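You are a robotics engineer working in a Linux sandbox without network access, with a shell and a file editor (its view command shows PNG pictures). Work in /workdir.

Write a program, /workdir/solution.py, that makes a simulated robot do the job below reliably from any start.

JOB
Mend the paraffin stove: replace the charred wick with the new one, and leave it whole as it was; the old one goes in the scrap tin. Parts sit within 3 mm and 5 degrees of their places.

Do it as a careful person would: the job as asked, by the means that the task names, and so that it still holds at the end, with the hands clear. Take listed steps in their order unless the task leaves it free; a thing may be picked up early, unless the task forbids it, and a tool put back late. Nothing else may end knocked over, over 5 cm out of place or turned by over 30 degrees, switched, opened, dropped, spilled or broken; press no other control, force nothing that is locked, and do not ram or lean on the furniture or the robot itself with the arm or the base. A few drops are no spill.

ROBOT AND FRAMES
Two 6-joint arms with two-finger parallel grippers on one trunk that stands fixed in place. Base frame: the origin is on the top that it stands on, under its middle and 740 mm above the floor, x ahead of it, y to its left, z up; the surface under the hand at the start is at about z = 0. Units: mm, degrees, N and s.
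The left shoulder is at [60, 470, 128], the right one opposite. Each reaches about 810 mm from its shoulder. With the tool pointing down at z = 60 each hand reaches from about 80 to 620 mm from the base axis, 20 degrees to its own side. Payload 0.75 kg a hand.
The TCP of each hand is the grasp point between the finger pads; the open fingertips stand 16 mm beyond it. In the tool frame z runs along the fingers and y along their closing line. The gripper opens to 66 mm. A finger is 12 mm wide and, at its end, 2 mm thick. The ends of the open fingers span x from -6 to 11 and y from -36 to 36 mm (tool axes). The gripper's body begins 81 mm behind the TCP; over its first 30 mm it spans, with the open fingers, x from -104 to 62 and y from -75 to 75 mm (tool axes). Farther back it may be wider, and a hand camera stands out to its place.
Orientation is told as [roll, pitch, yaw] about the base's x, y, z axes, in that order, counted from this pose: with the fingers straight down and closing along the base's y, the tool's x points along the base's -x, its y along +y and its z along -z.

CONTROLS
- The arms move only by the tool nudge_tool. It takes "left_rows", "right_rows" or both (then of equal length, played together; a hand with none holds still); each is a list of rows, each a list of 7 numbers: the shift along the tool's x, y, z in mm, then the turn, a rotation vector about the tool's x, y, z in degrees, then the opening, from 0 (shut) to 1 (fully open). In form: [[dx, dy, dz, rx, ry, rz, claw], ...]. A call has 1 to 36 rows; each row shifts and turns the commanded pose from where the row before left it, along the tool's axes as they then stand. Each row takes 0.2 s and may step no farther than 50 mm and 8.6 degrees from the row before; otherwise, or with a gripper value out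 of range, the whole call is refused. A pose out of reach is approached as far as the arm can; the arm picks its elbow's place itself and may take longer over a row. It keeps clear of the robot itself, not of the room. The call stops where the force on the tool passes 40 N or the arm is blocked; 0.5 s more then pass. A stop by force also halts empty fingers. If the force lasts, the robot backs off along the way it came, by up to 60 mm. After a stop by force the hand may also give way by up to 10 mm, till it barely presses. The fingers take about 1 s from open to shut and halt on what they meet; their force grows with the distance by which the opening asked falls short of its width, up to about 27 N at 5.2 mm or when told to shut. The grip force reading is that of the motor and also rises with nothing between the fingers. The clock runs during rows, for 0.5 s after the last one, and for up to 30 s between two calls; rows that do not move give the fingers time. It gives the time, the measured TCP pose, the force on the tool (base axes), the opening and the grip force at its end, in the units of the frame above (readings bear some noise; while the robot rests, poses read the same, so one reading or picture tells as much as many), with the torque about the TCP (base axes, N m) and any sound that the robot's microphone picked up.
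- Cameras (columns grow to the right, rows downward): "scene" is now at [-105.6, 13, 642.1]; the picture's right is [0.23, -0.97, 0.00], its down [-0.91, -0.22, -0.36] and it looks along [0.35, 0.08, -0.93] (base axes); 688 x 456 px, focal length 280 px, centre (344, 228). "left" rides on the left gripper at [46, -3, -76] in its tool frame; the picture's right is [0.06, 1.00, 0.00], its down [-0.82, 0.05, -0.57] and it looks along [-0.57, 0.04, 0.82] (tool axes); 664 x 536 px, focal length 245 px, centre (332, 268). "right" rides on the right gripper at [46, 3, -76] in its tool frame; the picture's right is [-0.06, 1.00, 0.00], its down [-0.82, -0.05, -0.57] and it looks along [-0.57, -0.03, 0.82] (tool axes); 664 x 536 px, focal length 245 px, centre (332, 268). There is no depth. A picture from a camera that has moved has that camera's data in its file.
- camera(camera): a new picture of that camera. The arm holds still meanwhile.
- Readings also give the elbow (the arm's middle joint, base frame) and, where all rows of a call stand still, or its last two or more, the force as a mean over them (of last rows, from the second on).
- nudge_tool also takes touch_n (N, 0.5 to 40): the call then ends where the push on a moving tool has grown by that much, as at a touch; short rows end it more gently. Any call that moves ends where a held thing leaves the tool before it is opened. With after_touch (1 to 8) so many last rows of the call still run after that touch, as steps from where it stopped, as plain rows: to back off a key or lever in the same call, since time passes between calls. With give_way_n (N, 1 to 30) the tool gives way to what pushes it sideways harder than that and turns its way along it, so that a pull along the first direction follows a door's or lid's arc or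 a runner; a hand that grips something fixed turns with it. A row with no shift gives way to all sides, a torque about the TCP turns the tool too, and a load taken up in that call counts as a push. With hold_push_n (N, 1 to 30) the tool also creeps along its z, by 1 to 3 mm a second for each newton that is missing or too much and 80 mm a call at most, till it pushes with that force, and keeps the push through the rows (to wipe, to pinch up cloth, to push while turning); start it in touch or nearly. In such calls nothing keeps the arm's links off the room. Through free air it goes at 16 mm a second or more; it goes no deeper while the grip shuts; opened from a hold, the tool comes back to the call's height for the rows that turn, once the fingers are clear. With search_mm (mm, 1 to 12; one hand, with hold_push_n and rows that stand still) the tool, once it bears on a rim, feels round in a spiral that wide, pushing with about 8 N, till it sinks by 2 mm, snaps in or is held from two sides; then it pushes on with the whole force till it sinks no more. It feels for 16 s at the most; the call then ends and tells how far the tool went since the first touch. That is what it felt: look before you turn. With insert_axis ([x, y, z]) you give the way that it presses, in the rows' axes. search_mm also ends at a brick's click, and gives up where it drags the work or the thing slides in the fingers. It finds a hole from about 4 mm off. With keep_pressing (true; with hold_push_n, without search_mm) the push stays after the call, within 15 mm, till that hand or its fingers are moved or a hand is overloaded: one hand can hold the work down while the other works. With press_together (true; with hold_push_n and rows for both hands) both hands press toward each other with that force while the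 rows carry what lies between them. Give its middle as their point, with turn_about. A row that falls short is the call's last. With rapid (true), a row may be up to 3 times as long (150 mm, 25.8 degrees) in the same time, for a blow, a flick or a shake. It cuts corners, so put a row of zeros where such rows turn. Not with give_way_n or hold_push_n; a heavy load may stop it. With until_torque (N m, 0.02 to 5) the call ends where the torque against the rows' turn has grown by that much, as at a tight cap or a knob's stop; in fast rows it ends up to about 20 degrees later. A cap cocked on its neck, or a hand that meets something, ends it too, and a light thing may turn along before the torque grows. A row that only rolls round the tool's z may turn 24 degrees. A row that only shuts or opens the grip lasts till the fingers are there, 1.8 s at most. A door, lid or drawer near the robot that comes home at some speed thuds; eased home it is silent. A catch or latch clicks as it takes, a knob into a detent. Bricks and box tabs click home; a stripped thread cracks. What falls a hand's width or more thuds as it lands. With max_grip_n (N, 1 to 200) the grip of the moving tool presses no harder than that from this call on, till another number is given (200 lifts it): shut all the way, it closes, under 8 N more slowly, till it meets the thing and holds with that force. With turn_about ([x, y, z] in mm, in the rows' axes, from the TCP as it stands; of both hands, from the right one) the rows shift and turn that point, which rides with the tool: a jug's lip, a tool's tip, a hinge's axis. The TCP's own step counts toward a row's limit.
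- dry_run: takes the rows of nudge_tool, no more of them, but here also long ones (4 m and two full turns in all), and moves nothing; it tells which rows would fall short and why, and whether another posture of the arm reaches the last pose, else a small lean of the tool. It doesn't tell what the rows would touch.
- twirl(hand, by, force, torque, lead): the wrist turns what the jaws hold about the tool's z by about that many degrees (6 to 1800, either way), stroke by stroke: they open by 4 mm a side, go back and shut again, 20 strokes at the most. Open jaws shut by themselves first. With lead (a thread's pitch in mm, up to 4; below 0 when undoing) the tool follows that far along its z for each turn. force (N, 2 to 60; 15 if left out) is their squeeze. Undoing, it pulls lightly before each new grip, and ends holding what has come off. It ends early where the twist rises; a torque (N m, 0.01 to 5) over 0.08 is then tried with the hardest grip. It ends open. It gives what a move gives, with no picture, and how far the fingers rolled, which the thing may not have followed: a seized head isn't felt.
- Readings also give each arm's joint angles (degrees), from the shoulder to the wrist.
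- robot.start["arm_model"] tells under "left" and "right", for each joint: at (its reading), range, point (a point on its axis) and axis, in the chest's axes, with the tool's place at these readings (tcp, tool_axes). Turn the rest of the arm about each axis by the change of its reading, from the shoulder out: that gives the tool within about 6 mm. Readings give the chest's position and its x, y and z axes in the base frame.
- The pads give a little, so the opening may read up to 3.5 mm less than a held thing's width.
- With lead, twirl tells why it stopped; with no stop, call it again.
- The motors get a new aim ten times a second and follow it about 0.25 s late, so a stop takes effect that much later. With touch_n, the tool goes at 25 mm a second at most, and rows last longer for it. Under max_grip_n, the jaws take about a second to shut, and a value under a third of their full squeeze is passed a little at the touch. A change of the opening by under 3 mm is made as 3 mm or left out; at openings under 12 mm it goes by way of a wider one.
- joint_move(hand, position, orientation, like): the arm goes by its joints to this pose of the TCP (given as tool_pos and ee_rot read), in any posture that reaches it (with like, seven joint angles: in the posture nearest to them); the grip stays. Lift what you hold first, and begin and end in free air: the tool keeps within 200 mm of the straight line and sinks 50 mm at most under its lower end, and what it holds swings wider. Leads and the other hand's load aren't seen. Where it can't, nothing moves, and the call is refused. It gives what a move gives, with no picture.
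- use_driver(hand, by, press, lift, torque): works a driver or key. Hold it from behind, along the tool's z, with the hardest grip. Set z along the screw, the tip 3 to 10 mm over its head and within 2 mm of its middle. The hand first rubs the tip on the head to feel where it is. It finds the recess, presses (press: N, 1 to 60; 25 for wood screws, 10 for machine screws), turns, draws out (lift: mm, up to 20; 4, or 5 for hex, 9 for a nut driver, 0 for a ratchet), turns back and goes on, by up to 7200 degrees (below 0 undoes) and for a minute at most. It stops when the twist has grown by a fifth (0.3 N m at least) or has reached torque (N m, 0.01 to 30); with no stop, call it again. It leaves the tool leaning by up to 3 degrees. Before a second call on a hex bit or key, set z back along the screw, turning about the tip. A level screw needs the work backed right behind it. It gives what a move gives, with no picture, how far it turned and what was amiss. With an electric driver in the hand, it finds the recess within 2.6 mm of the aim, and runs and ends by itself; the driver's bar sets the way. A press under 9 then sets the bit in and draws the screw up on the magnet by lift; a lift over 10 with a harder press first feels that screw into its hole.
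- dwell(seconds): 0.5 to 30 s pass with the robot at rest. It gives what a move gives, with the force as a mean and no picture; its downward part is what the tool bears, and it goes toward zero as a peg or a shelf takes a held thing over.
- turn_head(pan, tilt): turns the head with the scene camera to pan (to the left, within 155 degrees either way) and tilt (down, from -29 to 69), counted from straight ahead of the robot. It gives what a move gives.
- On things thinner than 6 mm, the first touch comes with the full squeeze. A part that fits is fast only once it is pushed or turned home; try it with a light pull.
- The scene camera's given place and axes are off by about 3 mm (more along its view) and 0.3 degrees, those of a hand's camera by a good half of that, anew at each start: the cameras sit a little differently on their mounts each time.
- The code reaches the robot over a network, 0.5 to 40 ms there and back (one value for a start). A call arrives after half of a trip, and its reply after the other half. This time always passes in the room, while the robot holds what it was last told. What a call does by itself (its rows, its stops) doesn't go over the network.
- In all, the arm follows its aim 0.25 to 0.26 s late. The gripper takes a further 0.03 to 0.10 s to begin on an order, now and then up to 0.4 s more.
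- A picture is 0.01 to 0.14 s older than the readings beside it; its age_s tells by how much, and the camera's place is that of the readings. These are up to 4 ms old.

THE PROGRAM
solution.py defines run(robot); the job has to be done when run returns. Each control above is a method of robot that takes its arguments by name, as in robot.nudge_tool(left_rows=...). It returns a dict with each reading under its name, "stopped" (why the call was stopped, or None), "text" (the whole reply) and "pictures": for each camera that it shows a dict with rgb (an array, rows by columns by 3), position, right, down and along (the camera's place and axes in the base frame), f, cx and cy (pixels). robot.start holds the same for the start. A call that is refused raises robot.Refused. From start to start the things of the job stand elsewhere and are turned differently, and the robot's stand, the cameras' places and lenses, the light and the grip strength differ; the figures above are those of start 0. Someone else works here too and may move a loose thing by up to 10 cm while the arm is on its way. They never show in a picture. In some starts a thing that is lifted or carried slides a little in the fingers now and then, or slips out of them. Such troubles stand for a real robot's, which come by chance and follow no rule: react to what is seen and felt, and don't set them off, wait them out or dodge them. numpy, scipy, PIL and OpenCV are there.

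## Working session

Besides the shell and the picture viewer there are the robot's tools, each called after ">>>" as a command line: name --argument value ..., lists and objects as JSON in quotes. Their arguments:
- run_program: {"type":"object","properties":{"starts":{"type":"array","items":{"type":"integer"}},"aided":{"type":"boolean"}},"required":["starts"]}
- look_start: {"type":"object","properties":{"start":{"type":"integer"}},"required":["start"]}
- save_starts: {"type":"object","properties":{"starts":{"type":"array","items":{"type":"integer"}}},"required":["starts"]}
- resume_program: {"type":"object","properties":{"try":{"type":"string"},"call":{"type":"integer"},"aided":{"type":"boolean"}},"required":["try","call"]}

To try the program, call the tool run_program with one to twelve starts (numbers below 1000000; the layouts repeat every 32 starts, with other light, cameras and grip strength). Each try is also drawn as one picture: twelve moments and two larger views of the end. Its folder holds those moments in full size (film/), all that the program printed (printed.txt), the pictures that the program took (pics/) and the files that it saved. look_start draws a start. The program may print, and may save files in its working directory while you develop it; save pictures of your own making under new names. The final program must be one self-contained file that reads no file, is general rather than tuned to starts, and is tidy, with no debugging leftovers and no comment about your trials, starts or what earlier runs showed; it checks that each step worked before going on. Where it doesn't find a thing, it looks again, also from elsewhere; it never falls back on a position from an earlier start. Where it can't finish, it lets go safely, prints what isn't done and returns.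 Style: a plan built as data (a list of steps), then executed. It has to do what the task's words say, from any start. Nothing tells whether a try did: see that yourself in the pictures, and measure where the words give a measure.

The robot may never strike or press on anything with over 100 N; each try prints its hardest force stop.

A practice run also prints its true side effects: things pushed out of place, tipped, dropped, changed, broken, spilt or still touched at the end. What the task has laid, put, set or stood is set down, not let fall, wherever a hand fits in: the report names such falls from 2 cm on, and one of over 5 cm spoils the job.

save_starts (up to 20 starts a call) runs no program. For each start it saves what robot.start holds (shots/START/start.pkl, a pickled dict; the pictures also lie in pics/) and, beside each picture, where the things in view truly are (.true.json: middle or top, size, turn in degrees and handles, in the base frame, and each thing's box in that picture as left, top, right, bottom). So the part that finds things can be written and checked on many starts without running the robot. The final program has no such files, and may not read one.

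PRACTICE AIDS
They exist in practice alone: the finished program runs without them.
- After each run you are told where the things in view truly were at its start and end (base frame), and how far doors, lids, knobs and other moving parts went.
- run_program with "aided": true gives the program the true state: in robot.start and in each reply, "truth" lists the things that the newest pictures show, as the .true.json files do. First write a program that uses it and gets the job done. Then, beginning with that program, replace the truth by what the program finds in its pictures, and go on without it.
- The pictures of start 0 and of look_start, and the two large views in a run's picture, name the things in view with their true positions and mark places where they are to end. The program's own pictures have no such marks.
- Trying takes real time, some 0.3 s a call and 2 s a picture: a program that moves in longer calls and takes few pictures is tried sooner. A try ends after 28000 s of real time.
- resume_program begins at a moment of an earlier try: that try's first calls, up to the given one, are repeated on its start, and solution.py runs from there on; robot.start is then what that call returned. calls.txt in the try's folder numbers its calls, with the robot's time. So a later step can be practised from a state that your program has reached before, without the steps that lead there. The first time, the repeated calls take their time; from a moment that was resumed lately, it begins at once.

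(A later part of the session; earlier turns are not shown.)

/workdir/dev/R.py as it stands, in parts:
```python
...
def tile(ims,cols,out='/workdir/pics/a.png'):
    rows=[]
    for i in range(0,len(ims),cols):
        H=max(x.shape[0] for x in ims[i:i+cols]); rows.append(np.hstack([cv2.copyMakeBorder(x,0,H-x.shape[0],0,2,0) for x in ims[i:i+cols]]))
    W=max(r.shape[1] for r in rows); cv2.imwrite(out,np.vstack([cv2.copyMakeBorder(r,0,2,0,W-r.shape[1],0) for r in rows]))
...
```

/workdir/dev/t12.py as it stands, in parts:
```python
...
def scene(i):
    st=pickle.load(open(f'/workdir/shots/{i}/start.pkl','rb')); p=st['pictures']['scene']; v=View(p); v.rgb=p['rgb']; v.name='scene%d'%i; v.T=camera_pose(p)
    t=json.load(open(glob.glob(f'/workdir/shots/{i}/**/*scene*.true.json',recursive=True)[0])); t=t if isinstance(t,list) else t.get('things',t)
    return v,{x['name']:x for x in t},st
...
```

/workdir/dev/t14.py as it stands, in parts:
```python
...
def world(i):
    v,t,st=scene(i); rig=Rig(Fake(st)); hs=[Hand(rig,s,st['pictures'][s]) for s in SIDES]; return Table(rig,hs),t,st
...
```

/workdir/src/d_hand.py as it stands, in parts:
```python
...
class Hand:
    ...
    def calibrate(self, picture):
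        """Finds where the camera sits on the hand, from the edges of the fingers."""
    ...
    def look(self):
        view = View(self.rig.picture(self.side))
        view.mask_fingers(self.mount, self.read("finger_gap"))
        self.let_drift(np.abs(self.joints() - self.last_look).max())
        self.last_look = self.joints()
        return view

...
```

```bash
cd /workdir; cat src/e_table.py; cat dev/t14.py dev/t12.py dev/R.py dev/hooks.py dev/mk.sh dev/x2.py
```

```text
# ---------------------------------------------------------------- the table and what stands on it

WORK_MIDDLE, WORK_REACH = np.array([260.0, 0.0, 0.0]), np.array([340.0, 560.0])
HEAD_POSES = ((0, 62), (22, 56), (-22, 56), (0, 69))


def standing(mm, degrees=3.0):
    """How loosely a thing that stands on a level top is known."""
    return spread((0, 0, degrees), (mm, mm, 0))


class Table:
    """Where things are, as the head's camera sees them, and where there is room between them."""

    def __init__(self, rig, hands):
        self.rig, self.hands = rig, hands
        self.stove, self.tin, self.leaflet = Thing("stove", TANK), Thing("scrap tin", TIN), Thing("leaflet", LEAFLET)
        self.parts = {name: Thing(name, fit.shape) for name, fit in PARTS.items()}
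        self.head = None
        self.spots = WORK_MIDDLE + flat_grid(WORK_REACH + 100, 10)
        self.bare = np.zeros(len(self.spots), bool)

    def things(self):
        """Everything whose place is known and that no hand holds."""
        held = [hand.held for hand in self.hands]
        return [t for t in (self.stove, self.leaflet, self.tin, *self.parts.values())
                if t.pose is not None and t not in held]

    def group(self, thing):
        """The thing that stands on the table, and all that it bears."""
        base = thing.base or thing
        return [base] + [t for t in self.things() if t.base is base]

    def seat(self, part):
        return raised(self.stove.pose, part.fit.seat)

    def shift(self, base, foot):
        motion = foot @ inverse(base.pose)
        for thing in self.group(base):
            thing.pose = motion @ thing.pose

    # -- seeing

    def look(self, head=HEAD_POSES[0]):
        if head != self.head:
            self.rig.call("turn_head", pan=head[0], tilt=head[1])
            self.head = head
        picture = self.rig.picture("scene")
        view, camera = View(picture), camera_pose(picture)
        balls = np.vstack([TRUNK_BALLS, *(hand.bulk() for hand in self.hands)])
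        view.mask_balls(carry(inverse(camera), balls[:, :3]), balls[:, 3] + 6)
        return view, camera

    def sweep(self, view, camera, base, middle, reach, yaws=None, least=0.5):
        """The best place within reach where the group of this base shows and nothing else stands."""
        group = self.group(base)
        others = [t for t in self.things() if t not in group]
        items = [(t.shape, np.eye(4) if t is base else inverse(base.pose) @ t.pose) for t in group]
        if yaws is None:
            yaws = np.arange(0, 180 if base is self.tin else 90, 7.5) if any(t.shape.lines for t in group) else [0]
        for match, foot in view.sweep(items, camera, middle, reach, yaws, grain=2 + int(base.shape.radius / 60),
                                      others=[(t.shape, inverse(camera) @ t.pose) for t in others]):
            if match.merit > least and all(t.shape.distance(carry(inverse(t.pose), foot[:3, 3:].T + 5 * UP))[0] > 12
                                           for t in others):
                return match, foot
        return None, None

    def find_all(self):
        """Finds the whole stove and the things round it, and where the table is bare."""
        wick = self.parts["new wick"]
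        missing = [self.stove, self.leaflet, self.tin, wick]
        for head in HEAD_POSES:
            view, camera = self.look(head)
            if self.stove in missing:
                self.stove.pose = np.eye(4)
                for part in self.parts.values():
                    if part is not wick:
                        part.base, part.pose = self.stove, self.seat(part)
            for thing in list(missing):
                yaws = np.arange(-90, 91, 4) if thing is self.leaflet else None
                _, foot = self.sweep(view, camera, thing, WORK_MIDDLE, WORK_REACH, yaws)
                if foot is not None:
                    thing.pose = np.eye(4) if thing.pose is None else thing.pose
                    self.shift(thing, foot)
                    missing.remove(thing)
                elif thing is self.stove:
                    break
            self.note_bare(view, camera)
            if not missing:
                return
        if missing != [self.leaflet]:
            raise Trouble("can't find the " + ", the ".join(t.name for t in missing))

    def note_bare(self, view, camera):
        """Notes the spots that show the colour which most of the table has."""
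        points = carry(inverse(camera), self.spots)
        shown, colours = view.shows(points), np.log(view.image[view.cells(points)] + 4)
        tints = np.c_[np.diff(colours, axis=1), colours.mean(1) / 8]
        near = shown & np.all(np.abs(self.spots - WORK_MIDDLE)[:, :2] < 0.7 * WORK_REACH, axis=1)
        self.bare |= shown & (np.linalg.norm(tints - np.median(tints[near], axis=0), axis=1) < 0.14)

    def refresh(self):
        """Follows things that have been moved, as far as they are in sight; tells whether any were."""
        view, camera = self.look()
        moved = False
        for base in [t for t in self.things() if t.base is None]:
            group, by_foot = self.group(base), into_camera(camera, base.place)
            items, others = ([(t.shape, inverse(camera) @ t.pose) for t in self.things() if (t in group) == within]
                             for within in (True, False))
            here = view.match(items, by_foot @ spread((0.3, 0.3, 2), 3.5) @ by_foot.T, others)
            if here.merit < 0.55:
                turns = (-10, -5, 0, 5, 10) if any(t.shape.lines for t in group) else (0,)
                _, foot = self.sweep(view, camera, base, base.place, 115, np.add(heading(base.pose), turns),
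                                     least=max(0.55, here.merit + 0.15))
                if foot is not None and np.linalg.norm(foot[:3, 3] - base.place) > 8:
                    print(f"the {base.name} has been moved")
                    self.shift(base, foot)
                    moved = True
        return moved

    # -- room

    def clearance(self, hand, tools, gap, load=None, ignore=(), slack=0.0):
        """For each tool pose, the room round the arm and a (shape, hold) load; None if one is out of reach."""
        joints = np.array([joints_for(hand.side, T) for T in tools])
        if min(map(ease, joints)) < slack:
            return None
        upper, balls = map(np.array, zip(*(arm_balls(hand.side, q, gap) for q in joints)))
        if load:
            bulk = load[0].bulk()
            balls = np.concatenate([balls, [moved_balls(T @ load[1], bulk) for T in tools]], axis=1)
        flat = balls.reshape(-1, 4)
        fixed = np.vstack([TRUNK_BALLS, *(other.bulk() for other in self.hands if other is not hand)])
        gaps = [(cdist(flat[:, :3], fixed[:, :3]) - fixed[:, 3]).min(1), flat[:, 2] + 25,
                np.concatenate([(cdist(b[:, :3], u[:8, :3]) - u[:8, 3]).min(1) for b, u in zip(balls, upper)])]
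        gaps += [t.shape.distance(carry(inverse(t.pose), flat[:, :3])) for t in self.things() if t not in ignore]
        return (np.min(gaps, axis=0) - flat[:, 3]).reshape(len(tools), -1).min(1)

    def route(self, hand, goal):
        """Tool poses along a short and roomy way to the goal."""
        start, best, most = hand.pose(), None, 5.0
        slack = min(0.0, ease(joints_for(hand.side, start)) - 2)
        for corners in sorted(self.ways(start, goal), key=way_length):
            tools = [T for A, B in zip(corners, corners[1:]) for T in steps(A, B, 20.0)]
            room = self.clearance(hand, tools, hand.read("finger_gap"), hand.burden(), slack=slack)
            if room is None or np.abs(np.diff([joints_for(hand.side, T) for T in [start, *tools]], axis=0)).max() > 30:
                continue
            from_ends = cdist([T[:3, 3] for T in tools], [start[:3, 3], goal[:3, 3]]).min(1)
            room = (room + np.maximum(22 - 0.25 * from_ends, 0)).min()
            if room > most + 2:
                best, most = tools, room
            if most > 32:
                break
        if best is None:
            raise Trouble(f"the {hand.side} hand has no free way")
        return best

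    @staticmethod
    def ways(start, goal):
        yield [start, goal]
        low, high = sorted([start[2, 3], goal[2, 3]])
        for top in high + np.array([0, 30, 70, 120]):
            up, over = raised(start, top - start[2, 3]), raised(goal, top - goal[2, 3])
            yield from ([start, up, goal], [start, over, goal], [start, up, over, goal])
        chance = np.random.default_rng(0)
        for _ in range(200):
            corners = [between(start, goal, share) for share in np.sort(chance.uniform(-0.1, 1.1, 2)).clip(0, 1)]
            for T in corners:
                T[:3, 3] = *(T[:2, 3] + chance.normal(0, 55, 2)), chance.uniform(low, high + 90)
            yield [start, *corners, goal]

    def parking(self, part, busy):
        """Bare spots for a part, the best first: roomy, near the stove, and clear of the busy balls."""
        rows = len(np.unique(self.spots[:, 1]))
        bare = cv2.medianBlur(self.bare.reshape(rows, -1).astype(np.uint8), 3)
        room = 10 * cv2.distanceTransform(bare, cv2.DIST_L2, 5).ravel() + 10
        for thing in self.things():
            room = np.minimum(room, thing.shape.distance(carry(inverse(thing.pose), self.spots + 10 * UP)))
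        low = busy[busy[:, 2] - busy[:, 3] < part.shape.height + 25]
        if len(low):
            room = np.minimum(room, (cdist(self.spots[:, :2], low[:, :2]) - low[:, 3]).min(1) + 10)
        room -= part.shape.radius
        worth = np.minimum(room, 65) - 0.15 * np.linalg.norm(self.spots - self.stove.place, axis=1)
        order = np.argsort(-worth)
        return self.spots[order[room[order] > 18]]


def way_length(corners):
    return np.linalg.norm(np.diff([T[:3, 3] for T in corners], axis=0), axis=1).sum()
from t12 import *
import time
class Fake:
    def __init__(s,st): s.start=st; s.n=0
    def camera(s,camera): s.n+=1; return s.start
    def turn_head(s,**k): return s.start
def world(i):
    v,t,st=scene(i); rig=Rig(Fake(st)); hs=[Hand(rig,s,st['pictures'][s]) for s in SIDES]; return Table(rig,hs),t,st
if __name__=='__main__':
  _sw=View.sweep; SC=[]
  def sw(self,*a,**k):
    t0=time.time(); r=_sw(self,*a,**k); far=[m.merit for m,f in r if np.linalg.norm(f[:3,3]-r[0][1][:3,3])>30]
    SC.append(f'{r[0][0].merit:.2f}/{max(far,default=0):.2f} {time.time()-t0:.0f}s'); return r
  View.sweep=sw; ims=[]
  for i in range(int(sys.argv[1]),32,int(sys.argv[2])):
    T,t,st=world(i); SC.clear()
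    try: T.find_all()
    except Trouble as e: print(e)
    out=[]
    for th,n,key,per,off in ((T.stove,'stove drum','centre',90,0),(T.leaflet,'leaflet','centre',360,90),(T.tin,'stove scrap','top',180,0),(T.parts['new wick'],'new wick','centre',1e-9,0)):
        out.append('none' if th.pose is None else f"{np.round(th.place[:2]-t[n][key][:2]).astype(int)} {wrapped(heading(th.pose)-t[n]['yaw']-off,per):.0f}")
    print(i,' | '.join(f'{a} {b}' for a,b in zip(out,SC)),T.rig.robot.n,flush=True)
    v,cam=T.look(); im=st['pictures']['scene']['rgb'][:,:,::-1].copy(); im[~v.free]//=2
    for u in v.project(carry(inverse(cam),T.spots[T.bare])).round().astype(int): cv2.circle(im,u.tolist(),0,(255,0,0))
    ims.append(im)
  tile(ims[:6],3,f'../pics/{"ab"[int(sys.argv[1])%2]}.png')
from R import *
def scene(i):
    st=pickle.load(open(f'/workdir/shots/{i}/start.pkl','rb')); p=st['pictures']['scene']; v=View(p); v.rgb=p['rgb']; v.name='scene%d'%i; v.T=camera_pose(p)
    t=json.load(open(glob.glob(f'/workdir/shots/{i}/**/*scene*.true.json',recursive=True)[0])); t=t if isinstance(t,list) else t.get('things',t)
    return v,{x['name']:x for x in t},st
if __name__=='__main__':
    v,t,st=scene(1); print(st.keys()); print(t['leaflet']); ims=[]
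    for i in (1,4,8,22,12,27):
        v,t,st=scene(i); im=v.rgb[:,:,::-1].copy(); im=cv2.resize(im,None,fx=1.4,fy=1.4)
        def P(p): return tuple((v.project(carry(inverse(v.T),np.array(p,float)))*1.4).round().astype(int).tolist())
        for x in range(-100,701,100): cv2.line(im,P([x,-700,0]),P([x,800,0]),(255,0,0),1)
        for y in range(-700,801,100): cv2.line(im,P([-100,y,0]),P([700,y,0]),(255,0,0) if y else (0,0,255),1)
        L=upright([*t['leaflet']['centre'][:2],0],t['leaflet']['yaw'])
        c=[carry(L,p) for p in ([-210,-96,0],[210,-96,0],[210,15,265],[-210,15,265],[-210,-96,0],[-210,96,0],[210,96,0],[210,-96,0])]
        for a,b in zip(c,c[1:]): cv2.line(im,P(a),P(b),(0,255,255),1)
        ims.append(im)
    tile(ims,2)
"""dev tools on the current API: logs, overlays, bundle adjustment"""
import sys,glob,json,pickle,cv2,numpy as np
sys.path.insert(0,'/workdir/dev')
import S as lib
from S import *
import scipy.sparse as sp
np.set_printoptions(precision=2,suppress=True,linewidth=200)
def rundir(n): return glob.glob(f'/workdir/runs/{n:03d}_*')[0]
def loadpic(b):
    j=json.load(open(b+'.json')); j['rgb']=cv2.imread(b+'.png')[:,:,::-1].copy(); return j
def loadlog(n):
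    d=rundir(n); log=pickle.load(open(d+'/log.pkl','rb'))
    fs=sorted(glob.glob(d+'/pics/*.png')); sums=[]
    for f in fs: sums.append(float(cv2.GaussianBlur(cv2.imread(f).astype(np.float32),(0,0),.8).sum(dtype=np.float64)))
    sums=np.array(sums)
    for e in log: e['file']=fs[int(np.argmin(abs(sums-e['sum'])))][:-4]
    return log
def view(e):
    p=loadpic(e['file']); v=View(p); v.rgb=p['rgb']; v.name=e['file'].split('/')[-1]
    v.free=np.unpackbits(e['free'])[:v.free.size].reshape(v.free.shape).astype(bool); return v
def items(e,key='items',moved=True):
    return [(getattr(lib,n),(e['X'] if moved else np.eye(4))@T) for n,T in e[key] if n and hasattr(lib,n)]
def overlay(v,its,others=(),k=2,box=None,gamma=.7,pad=25,rot=True,its2=None,label=None):
    P,uv,nn=v.marks(its,others,3.)
    if box is None:
        box=(int(max(0,uv[:,0].min()-pad)),int(max(0,uv[:,1].min()-pad)),int(min(v.free.shape[1],uv[:,0].max()+pad)),int(min(v.free.shape[0],uv[:,1].max()+pad))) if len(uv) else (0,0,*v.free.shape[::-1])
    x0,y0,x1,y1=box
    im=(255*(v.rgb[y0:y1,x0:x1,::-1]/255.)**gamma).astype(np.uint8); im=cv2.resize(im,None,fx=k,fy=k,interpolation=cv2.INTER_CUBIC)
    for pts,c in ((v.marks(its2,others,3.)[1] if its2 else [],(255,255,0)),(uv,(0,0,255))):
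        for u in pts:
            x,y=((u-[x0,y0]+.5)*k-.5).round().astype(int)
            if 0<=y<im.shape[0] and 0<=x<im.shape[1]: im[y:y+(k>2)+1,x:x+(k>2)+1]=c
    if rot and 'scene' not in v.name: im=cv2.rotate(im,cv2.ROTATE_180)
    cv2.putText(im,label or v.name,(3,14),0,.5,(0,255,255),1); return im
def tile(ims,cols,out='/workdir/pics/a.png'):
    rows=[]
    for i in range(0,len(ims),cols):
        H=max(x.shape[0] for x in ims[i:i+cols]); rows.append(np.hstack([cv2.copyMakeBorder(x,0,H-x.shape[0],0,2,0) for x in ims[i:i+cols]]))
    W=max(r.shape[1] for r in rows); cv2.imwrite(out,np.vstack([cv2.copyMakeBorder(r,0,2,0,W-r.shape[1],0) for r in rows]))
def tagged(v,its,others):
    out=[]
    for m,(s,T) in enumerate(its):
        eye=inverse(T)[:3,3]; rows=s.round_outline(eye,3/v.focal); p,t=s.outline(eye,3/v.focal)
        tag=np.full((len(p),5),-1.); tag[:,0]=m; tag[:len(rows),1:]=rows[:,:4]; out.append((carry(T,p),t@T[:3,:3].T,tag))
    P,Tn,tag=(np.vstack(c) for c in zip(*out)); keep=v.shows(P)
    for s,T in [*its,*others]: keep[keep]=~s.hides(carry(inverse(T),P[keep]),inverse(T)[:3,3])
    P,Tn,tag=P[keep],Tn[keep],tag[keep]; uv=v.project(P); al=v.project(P+1e-3*Tn)-uv; al/=np.maximum(np.linalg.norm(al,axis=1),1e-12)[:,None]
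    return P,uv,np.c_[-al[:,1],al[:,0]],tag
def ba(obs,sig,reaches=(5,4,3,3,2,2,2,2),ties=()):
    """obs: dicts(view, items, cov, others). sig: {shape: Kx2}. ties: (shape,i,shape,j,axis)"""
    off={};n=6*len(obs); v0={}
    for s in sig: s.corners=s.corners.copy(); off[s]=n; n+=s.corners.size; v0[s]=s.corners.copy()
    for o in obs: o.setdefault('X',np.eye(4))
    for rc in reaches:
        data=[];tg=[]
        for k,o in enumerate(obs):
            its=cur(o); v=o['view']; P,uv,nn,tags=tagged(v,its,o.get('others',()))
            if len(P)<5: continue
            d,w=v.edges(uv,nn,rc); Jp=v.leverage(P,nn); g=Jp[:,3:]
            J=np.zeros((len(P),n)); J[:,6*k:6*k+6]=Jp; r=np.arange(len(P))
            for m,(s,T) in enumerate(its):
                if s not in off: continue
                sel=(tags[:,0]==m)&(tags[:,1]>=0); t=tags[sel]; gb=g[sel]@T[:3,:3]
                gr=gb[:,0]*np.cos(t[:,4])+gb[:,1]*np.sin(t[:,4]); gz=gb[:,2]
                for col,ww in ((1,1-t[:,3]),(2,t[:,3])):
                    i=off[s]+2*t[:,col].astype(int); np.add.at(J,(r[sel],i),gr*ww); np.add.at(J,(r[sel],i+1),gz*ww)
            data.append((sp.csr_matrix(J),d,w)); tg+=[(id(its[int(a)][0]),int(b),int(c)) for a,b,c in tags[:,:3]]
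        J=sp.vstack([x[0] for x in data]); d=np.concatenate([x[1] for x in data]); w0=np.concatenate([x[2] for x in data])
        W=np.zeros((n,n)); x0=np.zeros(n)
        for k,o in enumerate(obs): W[6*k:6*k+6,6*k:6*k+6]=np.linalg.inv(o['cov']+spread(.005,.005)); x0[6*k:6*k+6]=untwist(o['X'])
        for s in sig:
            i=np.arange(s.corners.size)+off[s]; W[i,i]=1/np.ravel(sig[s])**2; x0[i]=(s.corners-v0[s]).ravel()
        for s,i,s2,j,ax in ties:
            e=np.zeros(n); e[off[s]+2*i+ax]=1; e[off[s2]+2*j+ax]=-1; W+=1e4*np.outer(e,e)
        x=np.zeros(n)
        for _ in range(6):
            w=w0/(1+((d-J@x)/(.3*rc))**2)**2/max(.8,.3*rc)**2
            H=(J.T@sp.diags(w)@J).toarray()+W; x=np.linalg.solve(H,J.T@(w*d)-W@x0)
        for k,o in enumerate(obs): o['X']=twist(x[6*k:6*k+6])@o['X']
        for s in sig: s.corners+=x[off[s]:off[s]+s.corners.size].reshape(-1,2)
    sd=np.sqrt(np.diag(np.linalg.inv(H))); sc=w0*np.exp(-.5*((d-J@x)/.7)**2); print('score',sc.mean()); tg=np.array(tg)
    for s in sig:
        e=sd[off[s]:off[s]+s.corners.size].reshape(-1,2); mine=tg[:,0]==id(s)
        def q(i,j):
            m=mine&(tg[:,1]==i)&(tg[:,2]==j); return f'{sc[m].mean():.2f}/{m.sum()}' if m.any() else '-'
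        print('  '.join(f'({a:.2f}~{c:.1f},{b:.2f}~{d_:.1f},{k:.0f})[{q(i,i)} {q(i,i+1)}]' for i,((a,b),(c,d_),k) in enumerate(zip(s.corners,e,s.kinds))))
def cur(o): return [(s,o['X']@T) for s,T in o['items']]
def sigma(s,v=2.): return np.where(s.kinds[:,None]>=0,v,.01)*np.ones((1,2))

# ======== development hooks (never part of the final program)
import pickle as _pk, time as _tm
np.set_printoptions(precision=2, suppress=True, linewidth=220)
DBG = dict(n=0, log=[], tag='')
_call, _pic, _match = Rig.call, Rig.picture, View.match
def _c(self, name, **k):
    DBG['n'] += 1; r = _call(self, name, **k)
    if r.get('stopped'): print('   !! call', DBG['n'], 'stopped:', r['stopped'])
    for line in r['text'].split('\n'):
        if 'sound' in line or 'heard' in line: print('   !! call', DBG['n'], line)
    return r
def _p(self, cam):
    DBG['n'] += 1; r = self.robot.camera(camera=cam); DBG['pic'] = (DBG['n'], cam); DBG['truth'] = r.get('truth'); return r['pictures'][cam]
def _names(): return {id(v): k for k, v in globals().items() if isinstance(v, Shape)}
def _m(self, items, cov, others=(), **k):
    f = _match(self, items, cov, others, **k); nm = _names()
    enc = lambda its: [(nm.get(id(s)), T) for s, T in its]
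    DBG['log'].append(dict(pic=DBG.get('pic'), items=enc(items), others=enc(others), cov=cov, X=f.motion, score=f.score, free=np.packbits(self.free), sum=float(self.image.sum())))
    x = untwist(f.motion); c = items[0][1][:3, 3]
    print(f"      m{len(DBG['log'])-1} {DBG.get('pic')} {'+'.join(str(nm.get(id(s)))[:5] for s, _ in items)} sc {f.score:.2f} seen {f.seen:.2f} sur {f.surprise:.1f} rot {np.degrees(np.linalg.norm(x[:3])):.1f} d {carry(f.motion, c) - c}")
    return f
Rig.call, Rig.picture, View.match = _c, _p, _m
_run = run
def run(robot):
    try: _run(robot)
    finally: _pk.dump(DBG['log'], open('log.pkl', 'wb')); print('cpu', _tm.process_time())
#!/bin/bash
# usage: mk.sh [experiment.py] ; builds solution.py (with hooks) and dev/S.py (library only)
cd /workdir
cat src/*.py > dev/S.py
cat src/*.py $1 dev/hooks.py > solution.py
python3 -c "import ast;ast.parse(open('solution.py').read())"


def st(h,tag=''):
    print(DBG['n'],tag,h.side,'p',h.pose()[:3,3],'lag',h.pose()[:3,3]-h.pose_at(h.aim)[:3,3],'F',h.read('contact_force'),'gap',h.read('finger_gap'),h.read('gripper_force'))
def grasp_pose(point,az,lean):
    R=tool_axes(az,lean); return pose(np.array(point,float)-R@PAD,R)
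def vertical(h,dz,pace=6,seg=20):
    T=h.pose_at(h.aim); n=math.ceil(abs(dz)/seg)
    for i in range(n):
        h.run(h.line(raised(T,dz*i/n),raised(T,dz*(i+1)/n),5),pace); st(h,'  v')
def run(robot):
    rig=Rig(robot); rig.call('dwell',seconds=.5); hs=[]
    for s in ('left','right'):
        p=rig.picture(s); hs.append(Hand(rig,s,p)); hs[-1].calibrate(p)
    L,R=hs; S=np.array([170,50,0.]); NONE=np.zeros((6,6))
    L.slack[:3]=.1,.51,.68; R.slack[:3]=.22,.59,.51
    tank=Thing('tank',TANK,pose(S))
    parts=[Thing(n,s,pose(S+z*UP)) for n,s,z in (('wick',WICK,72),('collar',COLLAR,72),('inner',INNER,116),('outer',OUTER,102),('spreader',SPREADER,187))]
    stack=[tank,*parts]
    for h in (L,R):
        a=bearing(h.side,S); u=turn('z',a)[:,0]
        h.glide(pose(S-130*u+220*UP,tool_axes(a,35))); h.find(h.look(),stack,stack,NONE)
    seen=set()
    def watch(z):
        a=bearing('left',S); u=turn('z',a)[:,0]
        for back,dz,lean in ((90,40,35),(90,-20,50)):
            L.glide(pose(S-back*u+(z+dz)*UP,tool_axes(a,lean))); L.find(L.look(),stack,stack,NONE,.3)
            for t in DBG['truth']:
                if t['name'] not in seen: seen.add(t['name']); print(t)
    h=R; a=bearing('right',S)
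    for (z,gap,lift,P) in ((211,35,30,(300,-230)),(165,66,110,(330,-330)),(180,55,35,(240,-260)),(115,66,70,(240,-170)),(112,62,60,(400,-230))):
        part=stack[-1]; print('=====',part.name); G=grasp_pose(S+z*UP,a,30); top=part.pose[2,3]+part.shape.corners[:,1].max()
        clear=top-z+22; back=-turn('z',a)[:,0]
        h.claw=gap/66; h.glide(nudged(raised(G,clear+10),np.r_[0,0,0,50*back])); h.find(h.look(),stack,stack,NONE,.3)
        h.settle(raised(G,clear)); h.find(h.look(),stack,stack,NONE,.3)
        h.anchor(); vertical(h,-clear,seg=50); h.find(h.look(),stack,stack,NONE,.3); h.settle(G); st(h); print(G[:3,3])
        h.anchor(); h.set_gap(0,max_grip_n=200 if part.name!='wick' else 12); st(h,'closed'); stack.pop()
        h.held,h.hold=part,inverse(h.pose())@part.pose
        vertical(h,lift,seg=15); v=h.look(); h.find_load(v,stack,spread(3,2),.3); h.find(v,stack,stack,NONE,.3); print('load',h.load()[:3,3],h.load()[:3,2]*57.3)
        watch(part.pose[2,3]+lift)
        T=h.load(); h.glide(nudged(h.pose(),np.r_[0,0,0,100*back])); 
        b=bearing('right',P)-a; Pp=upright([*P,0],max(b,-30))
        h.glide(raised(Pp,120)@inverse(h.hold)); h.glide(raised(Pp,20)@inverse(h.hold)); h.settle(raised(Pp,10)@inverse(h.hold)); h.find_load(h.look(),stack,spread(3,2),.3); h.anchor()
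        vertical(h,-15,seg=3); part.pose=upright([*h.load()[:2,3],0]); h.held=None; h.set_gap(gap); st(h,'open'); h.anchor(); vertical(h,clear+10,seg=80)
        h.find(h.look(),[part],[],spread(0,(4,4,0)),.3); print(part.pose[:3,3])
        h.glide(raised(h.pose(),200-h.pose()[2,3]))
        watch(stack[-1].pose[2,3]+stack[-1].shape.corners[:,1].max())
    rig.picture('scene')
```

```bash
cd /workdir/dev; cat > t15.py <<'E'
from t14 import *
ims=[]
for i in (0,1,3,5,8,12):
    T,t,st=world(i); v,cam=T.look(); im=st['pictures']['scene']['rgb'][:,:,::-1].copy()
    e=cv2.Canny(v.free.astype(np.uint8)*255,50,150); im[e>0]=(0,0,255); ims.append(im); print(i,st['head pan, tilt'] if 'head pan, tilt' in st else [k for k in st if 'head' in k])
tile(ims,2)
E
python3 t15.py
```

```text
0 [13.5, 68.8]
1 [-0.7, 68.1]
3 [-6.0, 67.6]
5 [-13.4, 63.5]
8 [-8.3, 66.5]
12 [-0.7, 67.1]
```

View /workdir/pics/a.png

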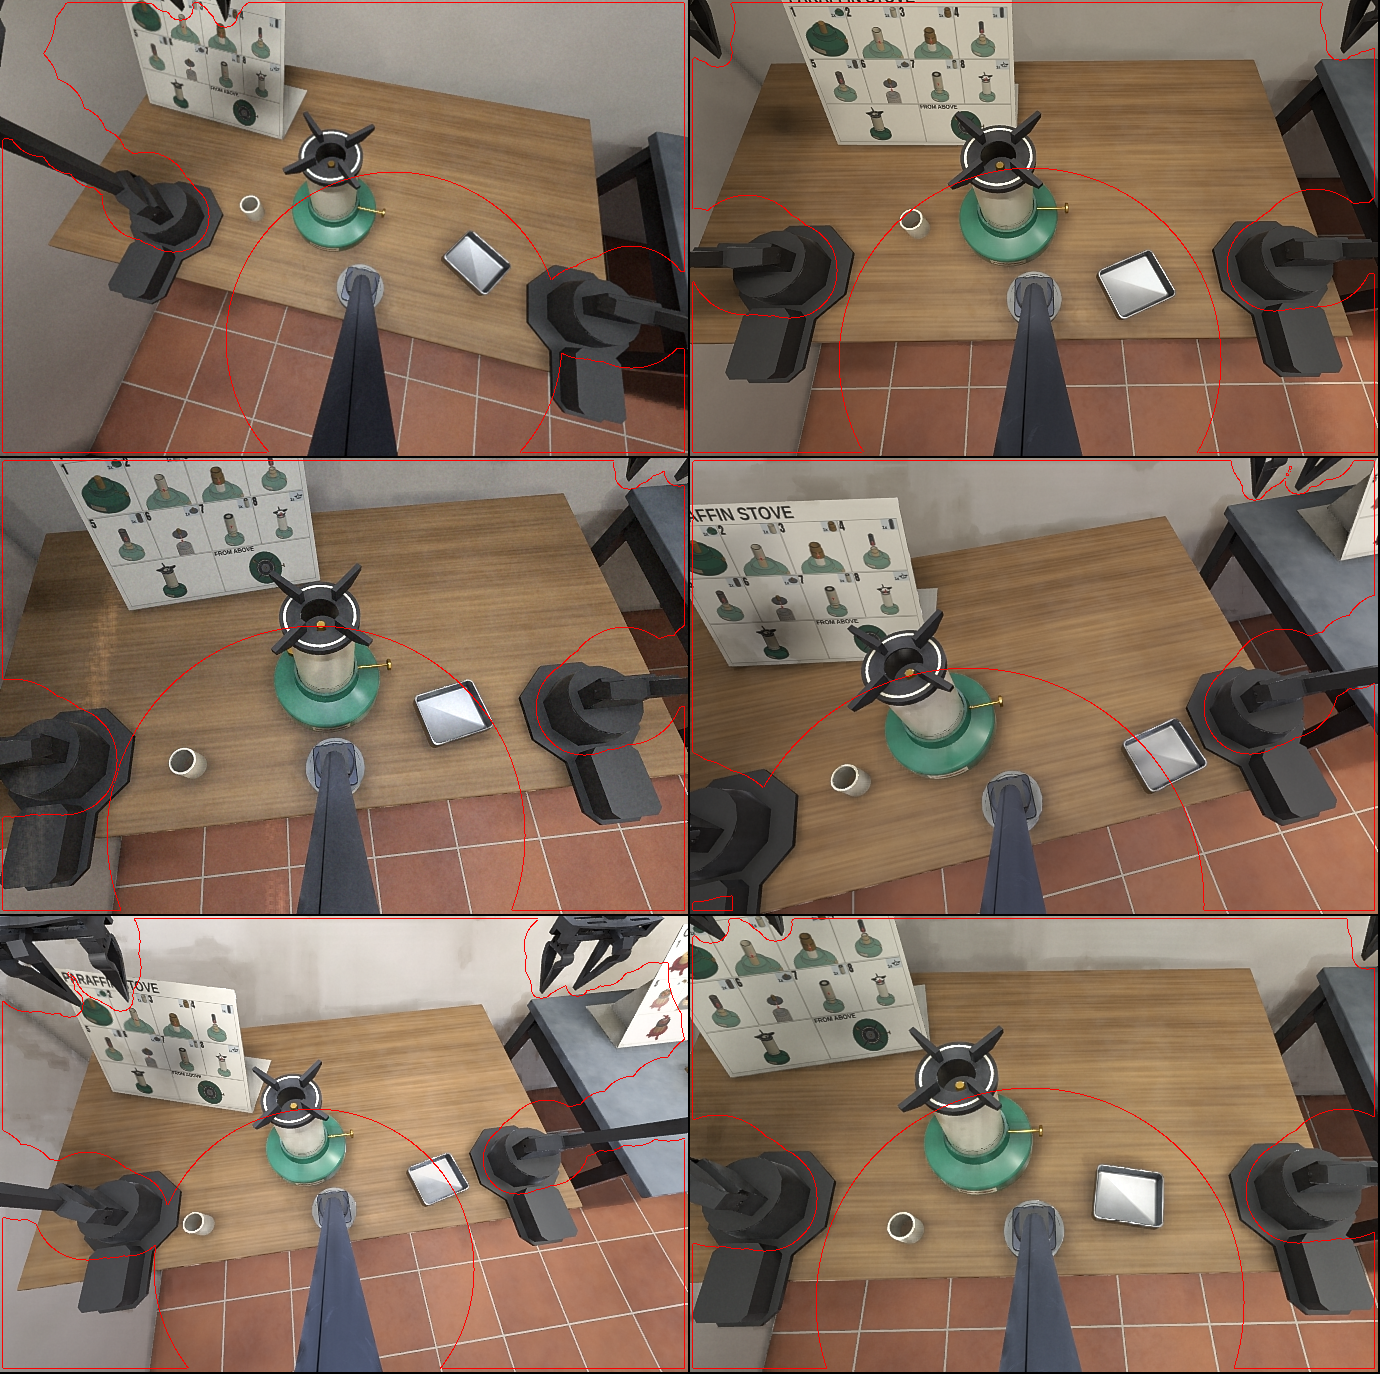

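```bash
cd /workdir; cat dev/x1.py; python3 - <<'E'
import sys; sys.path.insert(0,'dev')
from t14 import *
ok=[]
for i in range(32):
    T,t,st=world(i)
    o=[]
    for h in T.hands:
        m=h.mount.copy(); r=h.calibrate(st['pictures'][h.side]); o.append((r,np.round((h.mount-m)[:3,3],1)))
    print(i,o)
v,t,st=scene(1); print(t.keys()); print(t['paraffin stove'])
E
```

```text
def st(h,tag=''):
    print(DBG['n'],tag,h.side,'p',h.pose()[:3,3],'lag',h.pose()[:3,3]-h.pose_at(h.aim)[:3,3],'F',h.read('contact_force'),'gap',h.read('finger_gap'),h.read('gripper_force'))
def grasp_pose(point,az,lean):
    R=tool_axes(az,lean); return pose(np.array(point,float)-R@PAD,R)
def vertical(h,dz,pace=6,seg=20):
    T=h.pose_at(h.aim); n=math.ceil(abs(dz)/seg)
    for i in range(n):
        h.run(h.line(raised(T,dz*i/n),raised(T,dz*(i+1)/n),5),pace); st(h,'  v')
def run(robot):
    rig=Rig(robot); L,R=Hand(rig,'left'),Hand(rig,'right')
    for h in (L,R): h.calibrate(robot.start['pictures'][h.side])
    S=np.array([t for t in robot.start['truth'] if t['name']=='stove drum'][0]['centre'])*[1,1,0]
    tank,drum,sup=Thing('tank',TANK,pose(S)),Thing('drum',DRUM,pose(S+72*UP)),Thing('sup',SUPPORT,pose(S+232*UP))
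    world=[tank,drum,sup]; NONE=np.zeros((6,6))
    for h in (L,R):
        a=bearing(h.side,S); u=turn('z',a)[:,0]
        h.glide(pose(S-150*u+320*UP,tool_axes(a,25))); h.gauge_slack(); print(h.side,'slack',h.slack)
        h.find(h.look(),world,world,NONE); print(h.error)
        if h is L: h.glide(pose(S-250*u+340*UP,tool_axes(a,25)))
    h=R; G=grasp_pose(S+turn('z',-45)@[57.5,0,261],45,30)
    h.glide(raised(G,35)); h.find(h.look(),world,world,NONE)
    h.settle(raised(G,20)); st(h); h.find(h.look(),world,world,NONE); h.settle(G); st(h); print(G[:3,3]); h.find(h.look(),world,world,NONE)
    h.trim(PAD,carry(G,PAD)); h.anchor(); h.set_gap(0); st(h,'closed')
    h.held,h.hold=sup,inverse(h.pose())@sup.pose
    vertical(h,30,seg=10); v=h.look(); h.find_load(v,world,spread(4,2)); h.find(v,[tank,drum],world,NONE); print('load',h.load()[:3,3],tilt(h.load()),heading(h.load()))
    rig.picture('scene')
    P=upright([420,-380,0],-35)
    h.glide(raised(P,270)@inverse(h.hold)); h.glide(raised(P,20)@inverse(h.hold)); h.settle(raised(P,10)@inverse(h.hold)); h.find_load(h.look(),world,spread(4,2)); h.anchor()
    vertical(h,-18,seg=3); sup.pose=h.load(); h.held=None; h.set_gap(66); st(h,'open'); h.anchor(); vertical(h,40,seg=40)
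    h.find(h.look(),[sup],world,spread((0,0,3),(3,3,0))); print(sup.pose[:3,3],heading(sup.pose))
    h.glide(pose([250,-420,300],tool_axes(20,25)))
    # drum
    h=L; world=[tank,drum]; a=-75; G=grasp_pose(S+turn('z',a+90)@[36.5,0,236.5],a,35)
    h.glide(raised(G,50)); h.set_gap(42); h.find(h.look(),world,world,NONE)
    h.settle(raised(G,22)); h.find(h.look(),world,world,NONE); h.settle(G); st(h); print(G[:3,3]); h.find(h.look(),world,world,NONE)
    h.trim(PAD,carry(G,PAD)); h.anchor(); h.set_gap(0); st(h,'closed')
    h.held,h.hold=drum,inverse(h.pose())@drum.pose
    for dz in (20,20,40,40,45):
        vertical(h,dz); v=h.look(); h.find_load(v,world,spread(3,2)); h.find(v,[tank],world,NONE); print('load',h.load()[:3,3],h.load()[:3,2]*57.3,heading(h.load()))
        D=upright([*S[:2],h.load()[2,3]],heading(h.load())); h.settle(D@inverse(h.hold),h.hold[:3,3]); h.anchor()
    rig.picture('scene')
    for p,yaw in (((S[0]+95,S[1]-10,235),8),((S[0]+115,S[1]-45,110),8),((335,-90,70),12),((335,-90,12),12)): h.glide(upright(p,yaw)@inverse(h.hold)); st(h,'carry')
    h.find_load(h.look(),world,spread(3,2)); h.settle(upright((335,-90,12),12)@inverse(h.hold)); h.anchor()
    vertical(h,-18,seg=3); drum.pose=h.load(); h.held=None; h.set_gap(42); st(h,'open'); h.anchor(); vertical(h,40,seg=40)
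    h.find(h.look(),[drum],world,spread(0,(3,3,0))); print(drum.pose[:3,3])
    h.glide(pose([300,100,330],tool_axes(-60,35))); h.set_gap(66)
    for h in (L,R):
        a=bearing(h.side,S); u=turn('z',a)[:,0]
        for back,z,lean in ((150,300,25),(0,250,20),(70,230,35),(70,180,40),(90,140,45),(150,200,35),(250,300,30)):
            h.glide(pose(S-back*u+z*UP,tool_axes(a,lean))); h.find(h.look(),[tank],[],NONE,.3)
    rig.picture('scene')
0 [(True, array([ 2.1,  0.3, -0.5])), (True, array([ 0.7, -1. ,  0.9]))]
1 [(True, array([-1.2,  1.2, -0.4])), (True, array([-0.5,  0.1, -0.9]))]
2 [(True, array([-0.1, -2.4,  0.6])), (True, array([-0.9, -1.7,  0.6]))]
3 [(True, array([ 2.7,  0.3, -1.8])), (True, array([-0.4, -0.2,  1.7]))]
4 [(True, array([ 2.5, -0.5, -1. ])), (True, array([ 0.6, -1. , -1.4]))]
5 [(True, array([ 1.5, -0.3, -2.3])), (True, array([-0.1, -0.2, -1.1]))]
6 [(True, array([-1.4, -0.5,  1.6])), (True, array([-2.5, -0.8, -0.5]))]
7 [(True, array([-2.3,  2. ,  0.5])), (True, array([ 0. , -0. ,  1.2]))]
8 [(True, array([ 2. , -1.1, -3.9])), (True, array([ 0.8,  0.5, -2.5]))]
9 [(True, array([-0.5,  0.1, -0.3])), (True, array([ 0.4, -1.2, -1.1]))]
10 [(True, array([ 0.4, -1.3,  2.8])), (True, array([-0.3,  0.4,  0.7]))]
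11 [(True, array([ 0.9, -0.3, -1.7])), (True, array([-2. ,  0.4,  3.1]))]
12 [(True, array([ 2.6,  0.8, -2. ])), (True, array([-0.1, -1.2, -0.1]))]
13 [(True, array([ 0.9, -1.2, -0.8])), (True, array([-1.7, -1.6, -1.2]))]
14 [(True, array([-0. ,  0.9,  2.6])), (True, array([-1.5, -1.6,  1.2]))]
15 [(True, array([ 1.9,  0. , -0. ])), (True, array([ 0.2,  0.4, -3.1]))]
16 [(True, array([ 0.4, -0.1,  1.1])), (True, array([ 2.1, -0.4, -2.1]))]
17 [(True, array([-1.8, -0.5,  1. ])), (True, array([ 0.6, -0.3, -1.6]))]
18 [(True, array([ 1.4, -2.5,  0.8])), (True, array([-1. , -1.9, -0.1]))]
19 [(True, array([-0.8, -0.6,  0.5])), (True, array([ 0.6, -1.1, -0.1]))]
20 [(True, array([-0.2,  1.1,  0.5])), (True, array([-1.3, -2.1, -0.6]))]
21 [(True, array([ 0.7, -0.7, -1.7])), (True, array([ 2. , -0.1, -2.1]))]
22 [(True, array([-0. , -0.9,  0.3])), (True, array([ 0.7, -0.8, -0.3]))]
23 [(True, array([ 4.4, -0.9, -2.5])), (True, array([ 0.5, -1.5,  0.1]))]
24 [(True, array([-1.6, -0.9,  0.4])), (True, array([ 0.8, -3.5, -0.2]))]
25 [(True, array([ 0.4, -0.1,  1.6])), (True, array([-0.4, -0.5, -0.3]))]
26 [(True, array([-2.5, -0.2,  1.3])), (True, array([-1.2, -1.4, -2.4]))]
27 [(True, array([ 0.4, -0.3,  0.5])), (True, array([-1.4, -0.8,  3.1]))]
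28 [(True, array([-1.3,  0.3,  0.8])), (True, array([-1.6, -1.5,  0.1]))]
29 [(True, array([-0.6,  0.6, -0.1])), (True, array([ 1. ,  0.9, -0.8]))]
30 [(True, array([-1.3, -1.5,  3.2])), (True, array([-0.4, -1.4,  0.5]))]
31 [(True, array([ 1.2, -0.4, -2.2])), (True, array([-0.3,  0.2, -0. ]))]
dict_keys(['new wick', 'flame spreader', 'stove drum', 'pan support', 'stove scrap', 'leaflet'])Traceback (most recent call last):
  File "<stdin>", line 10, in <module>
KeyError: 'paraffin stove'
```

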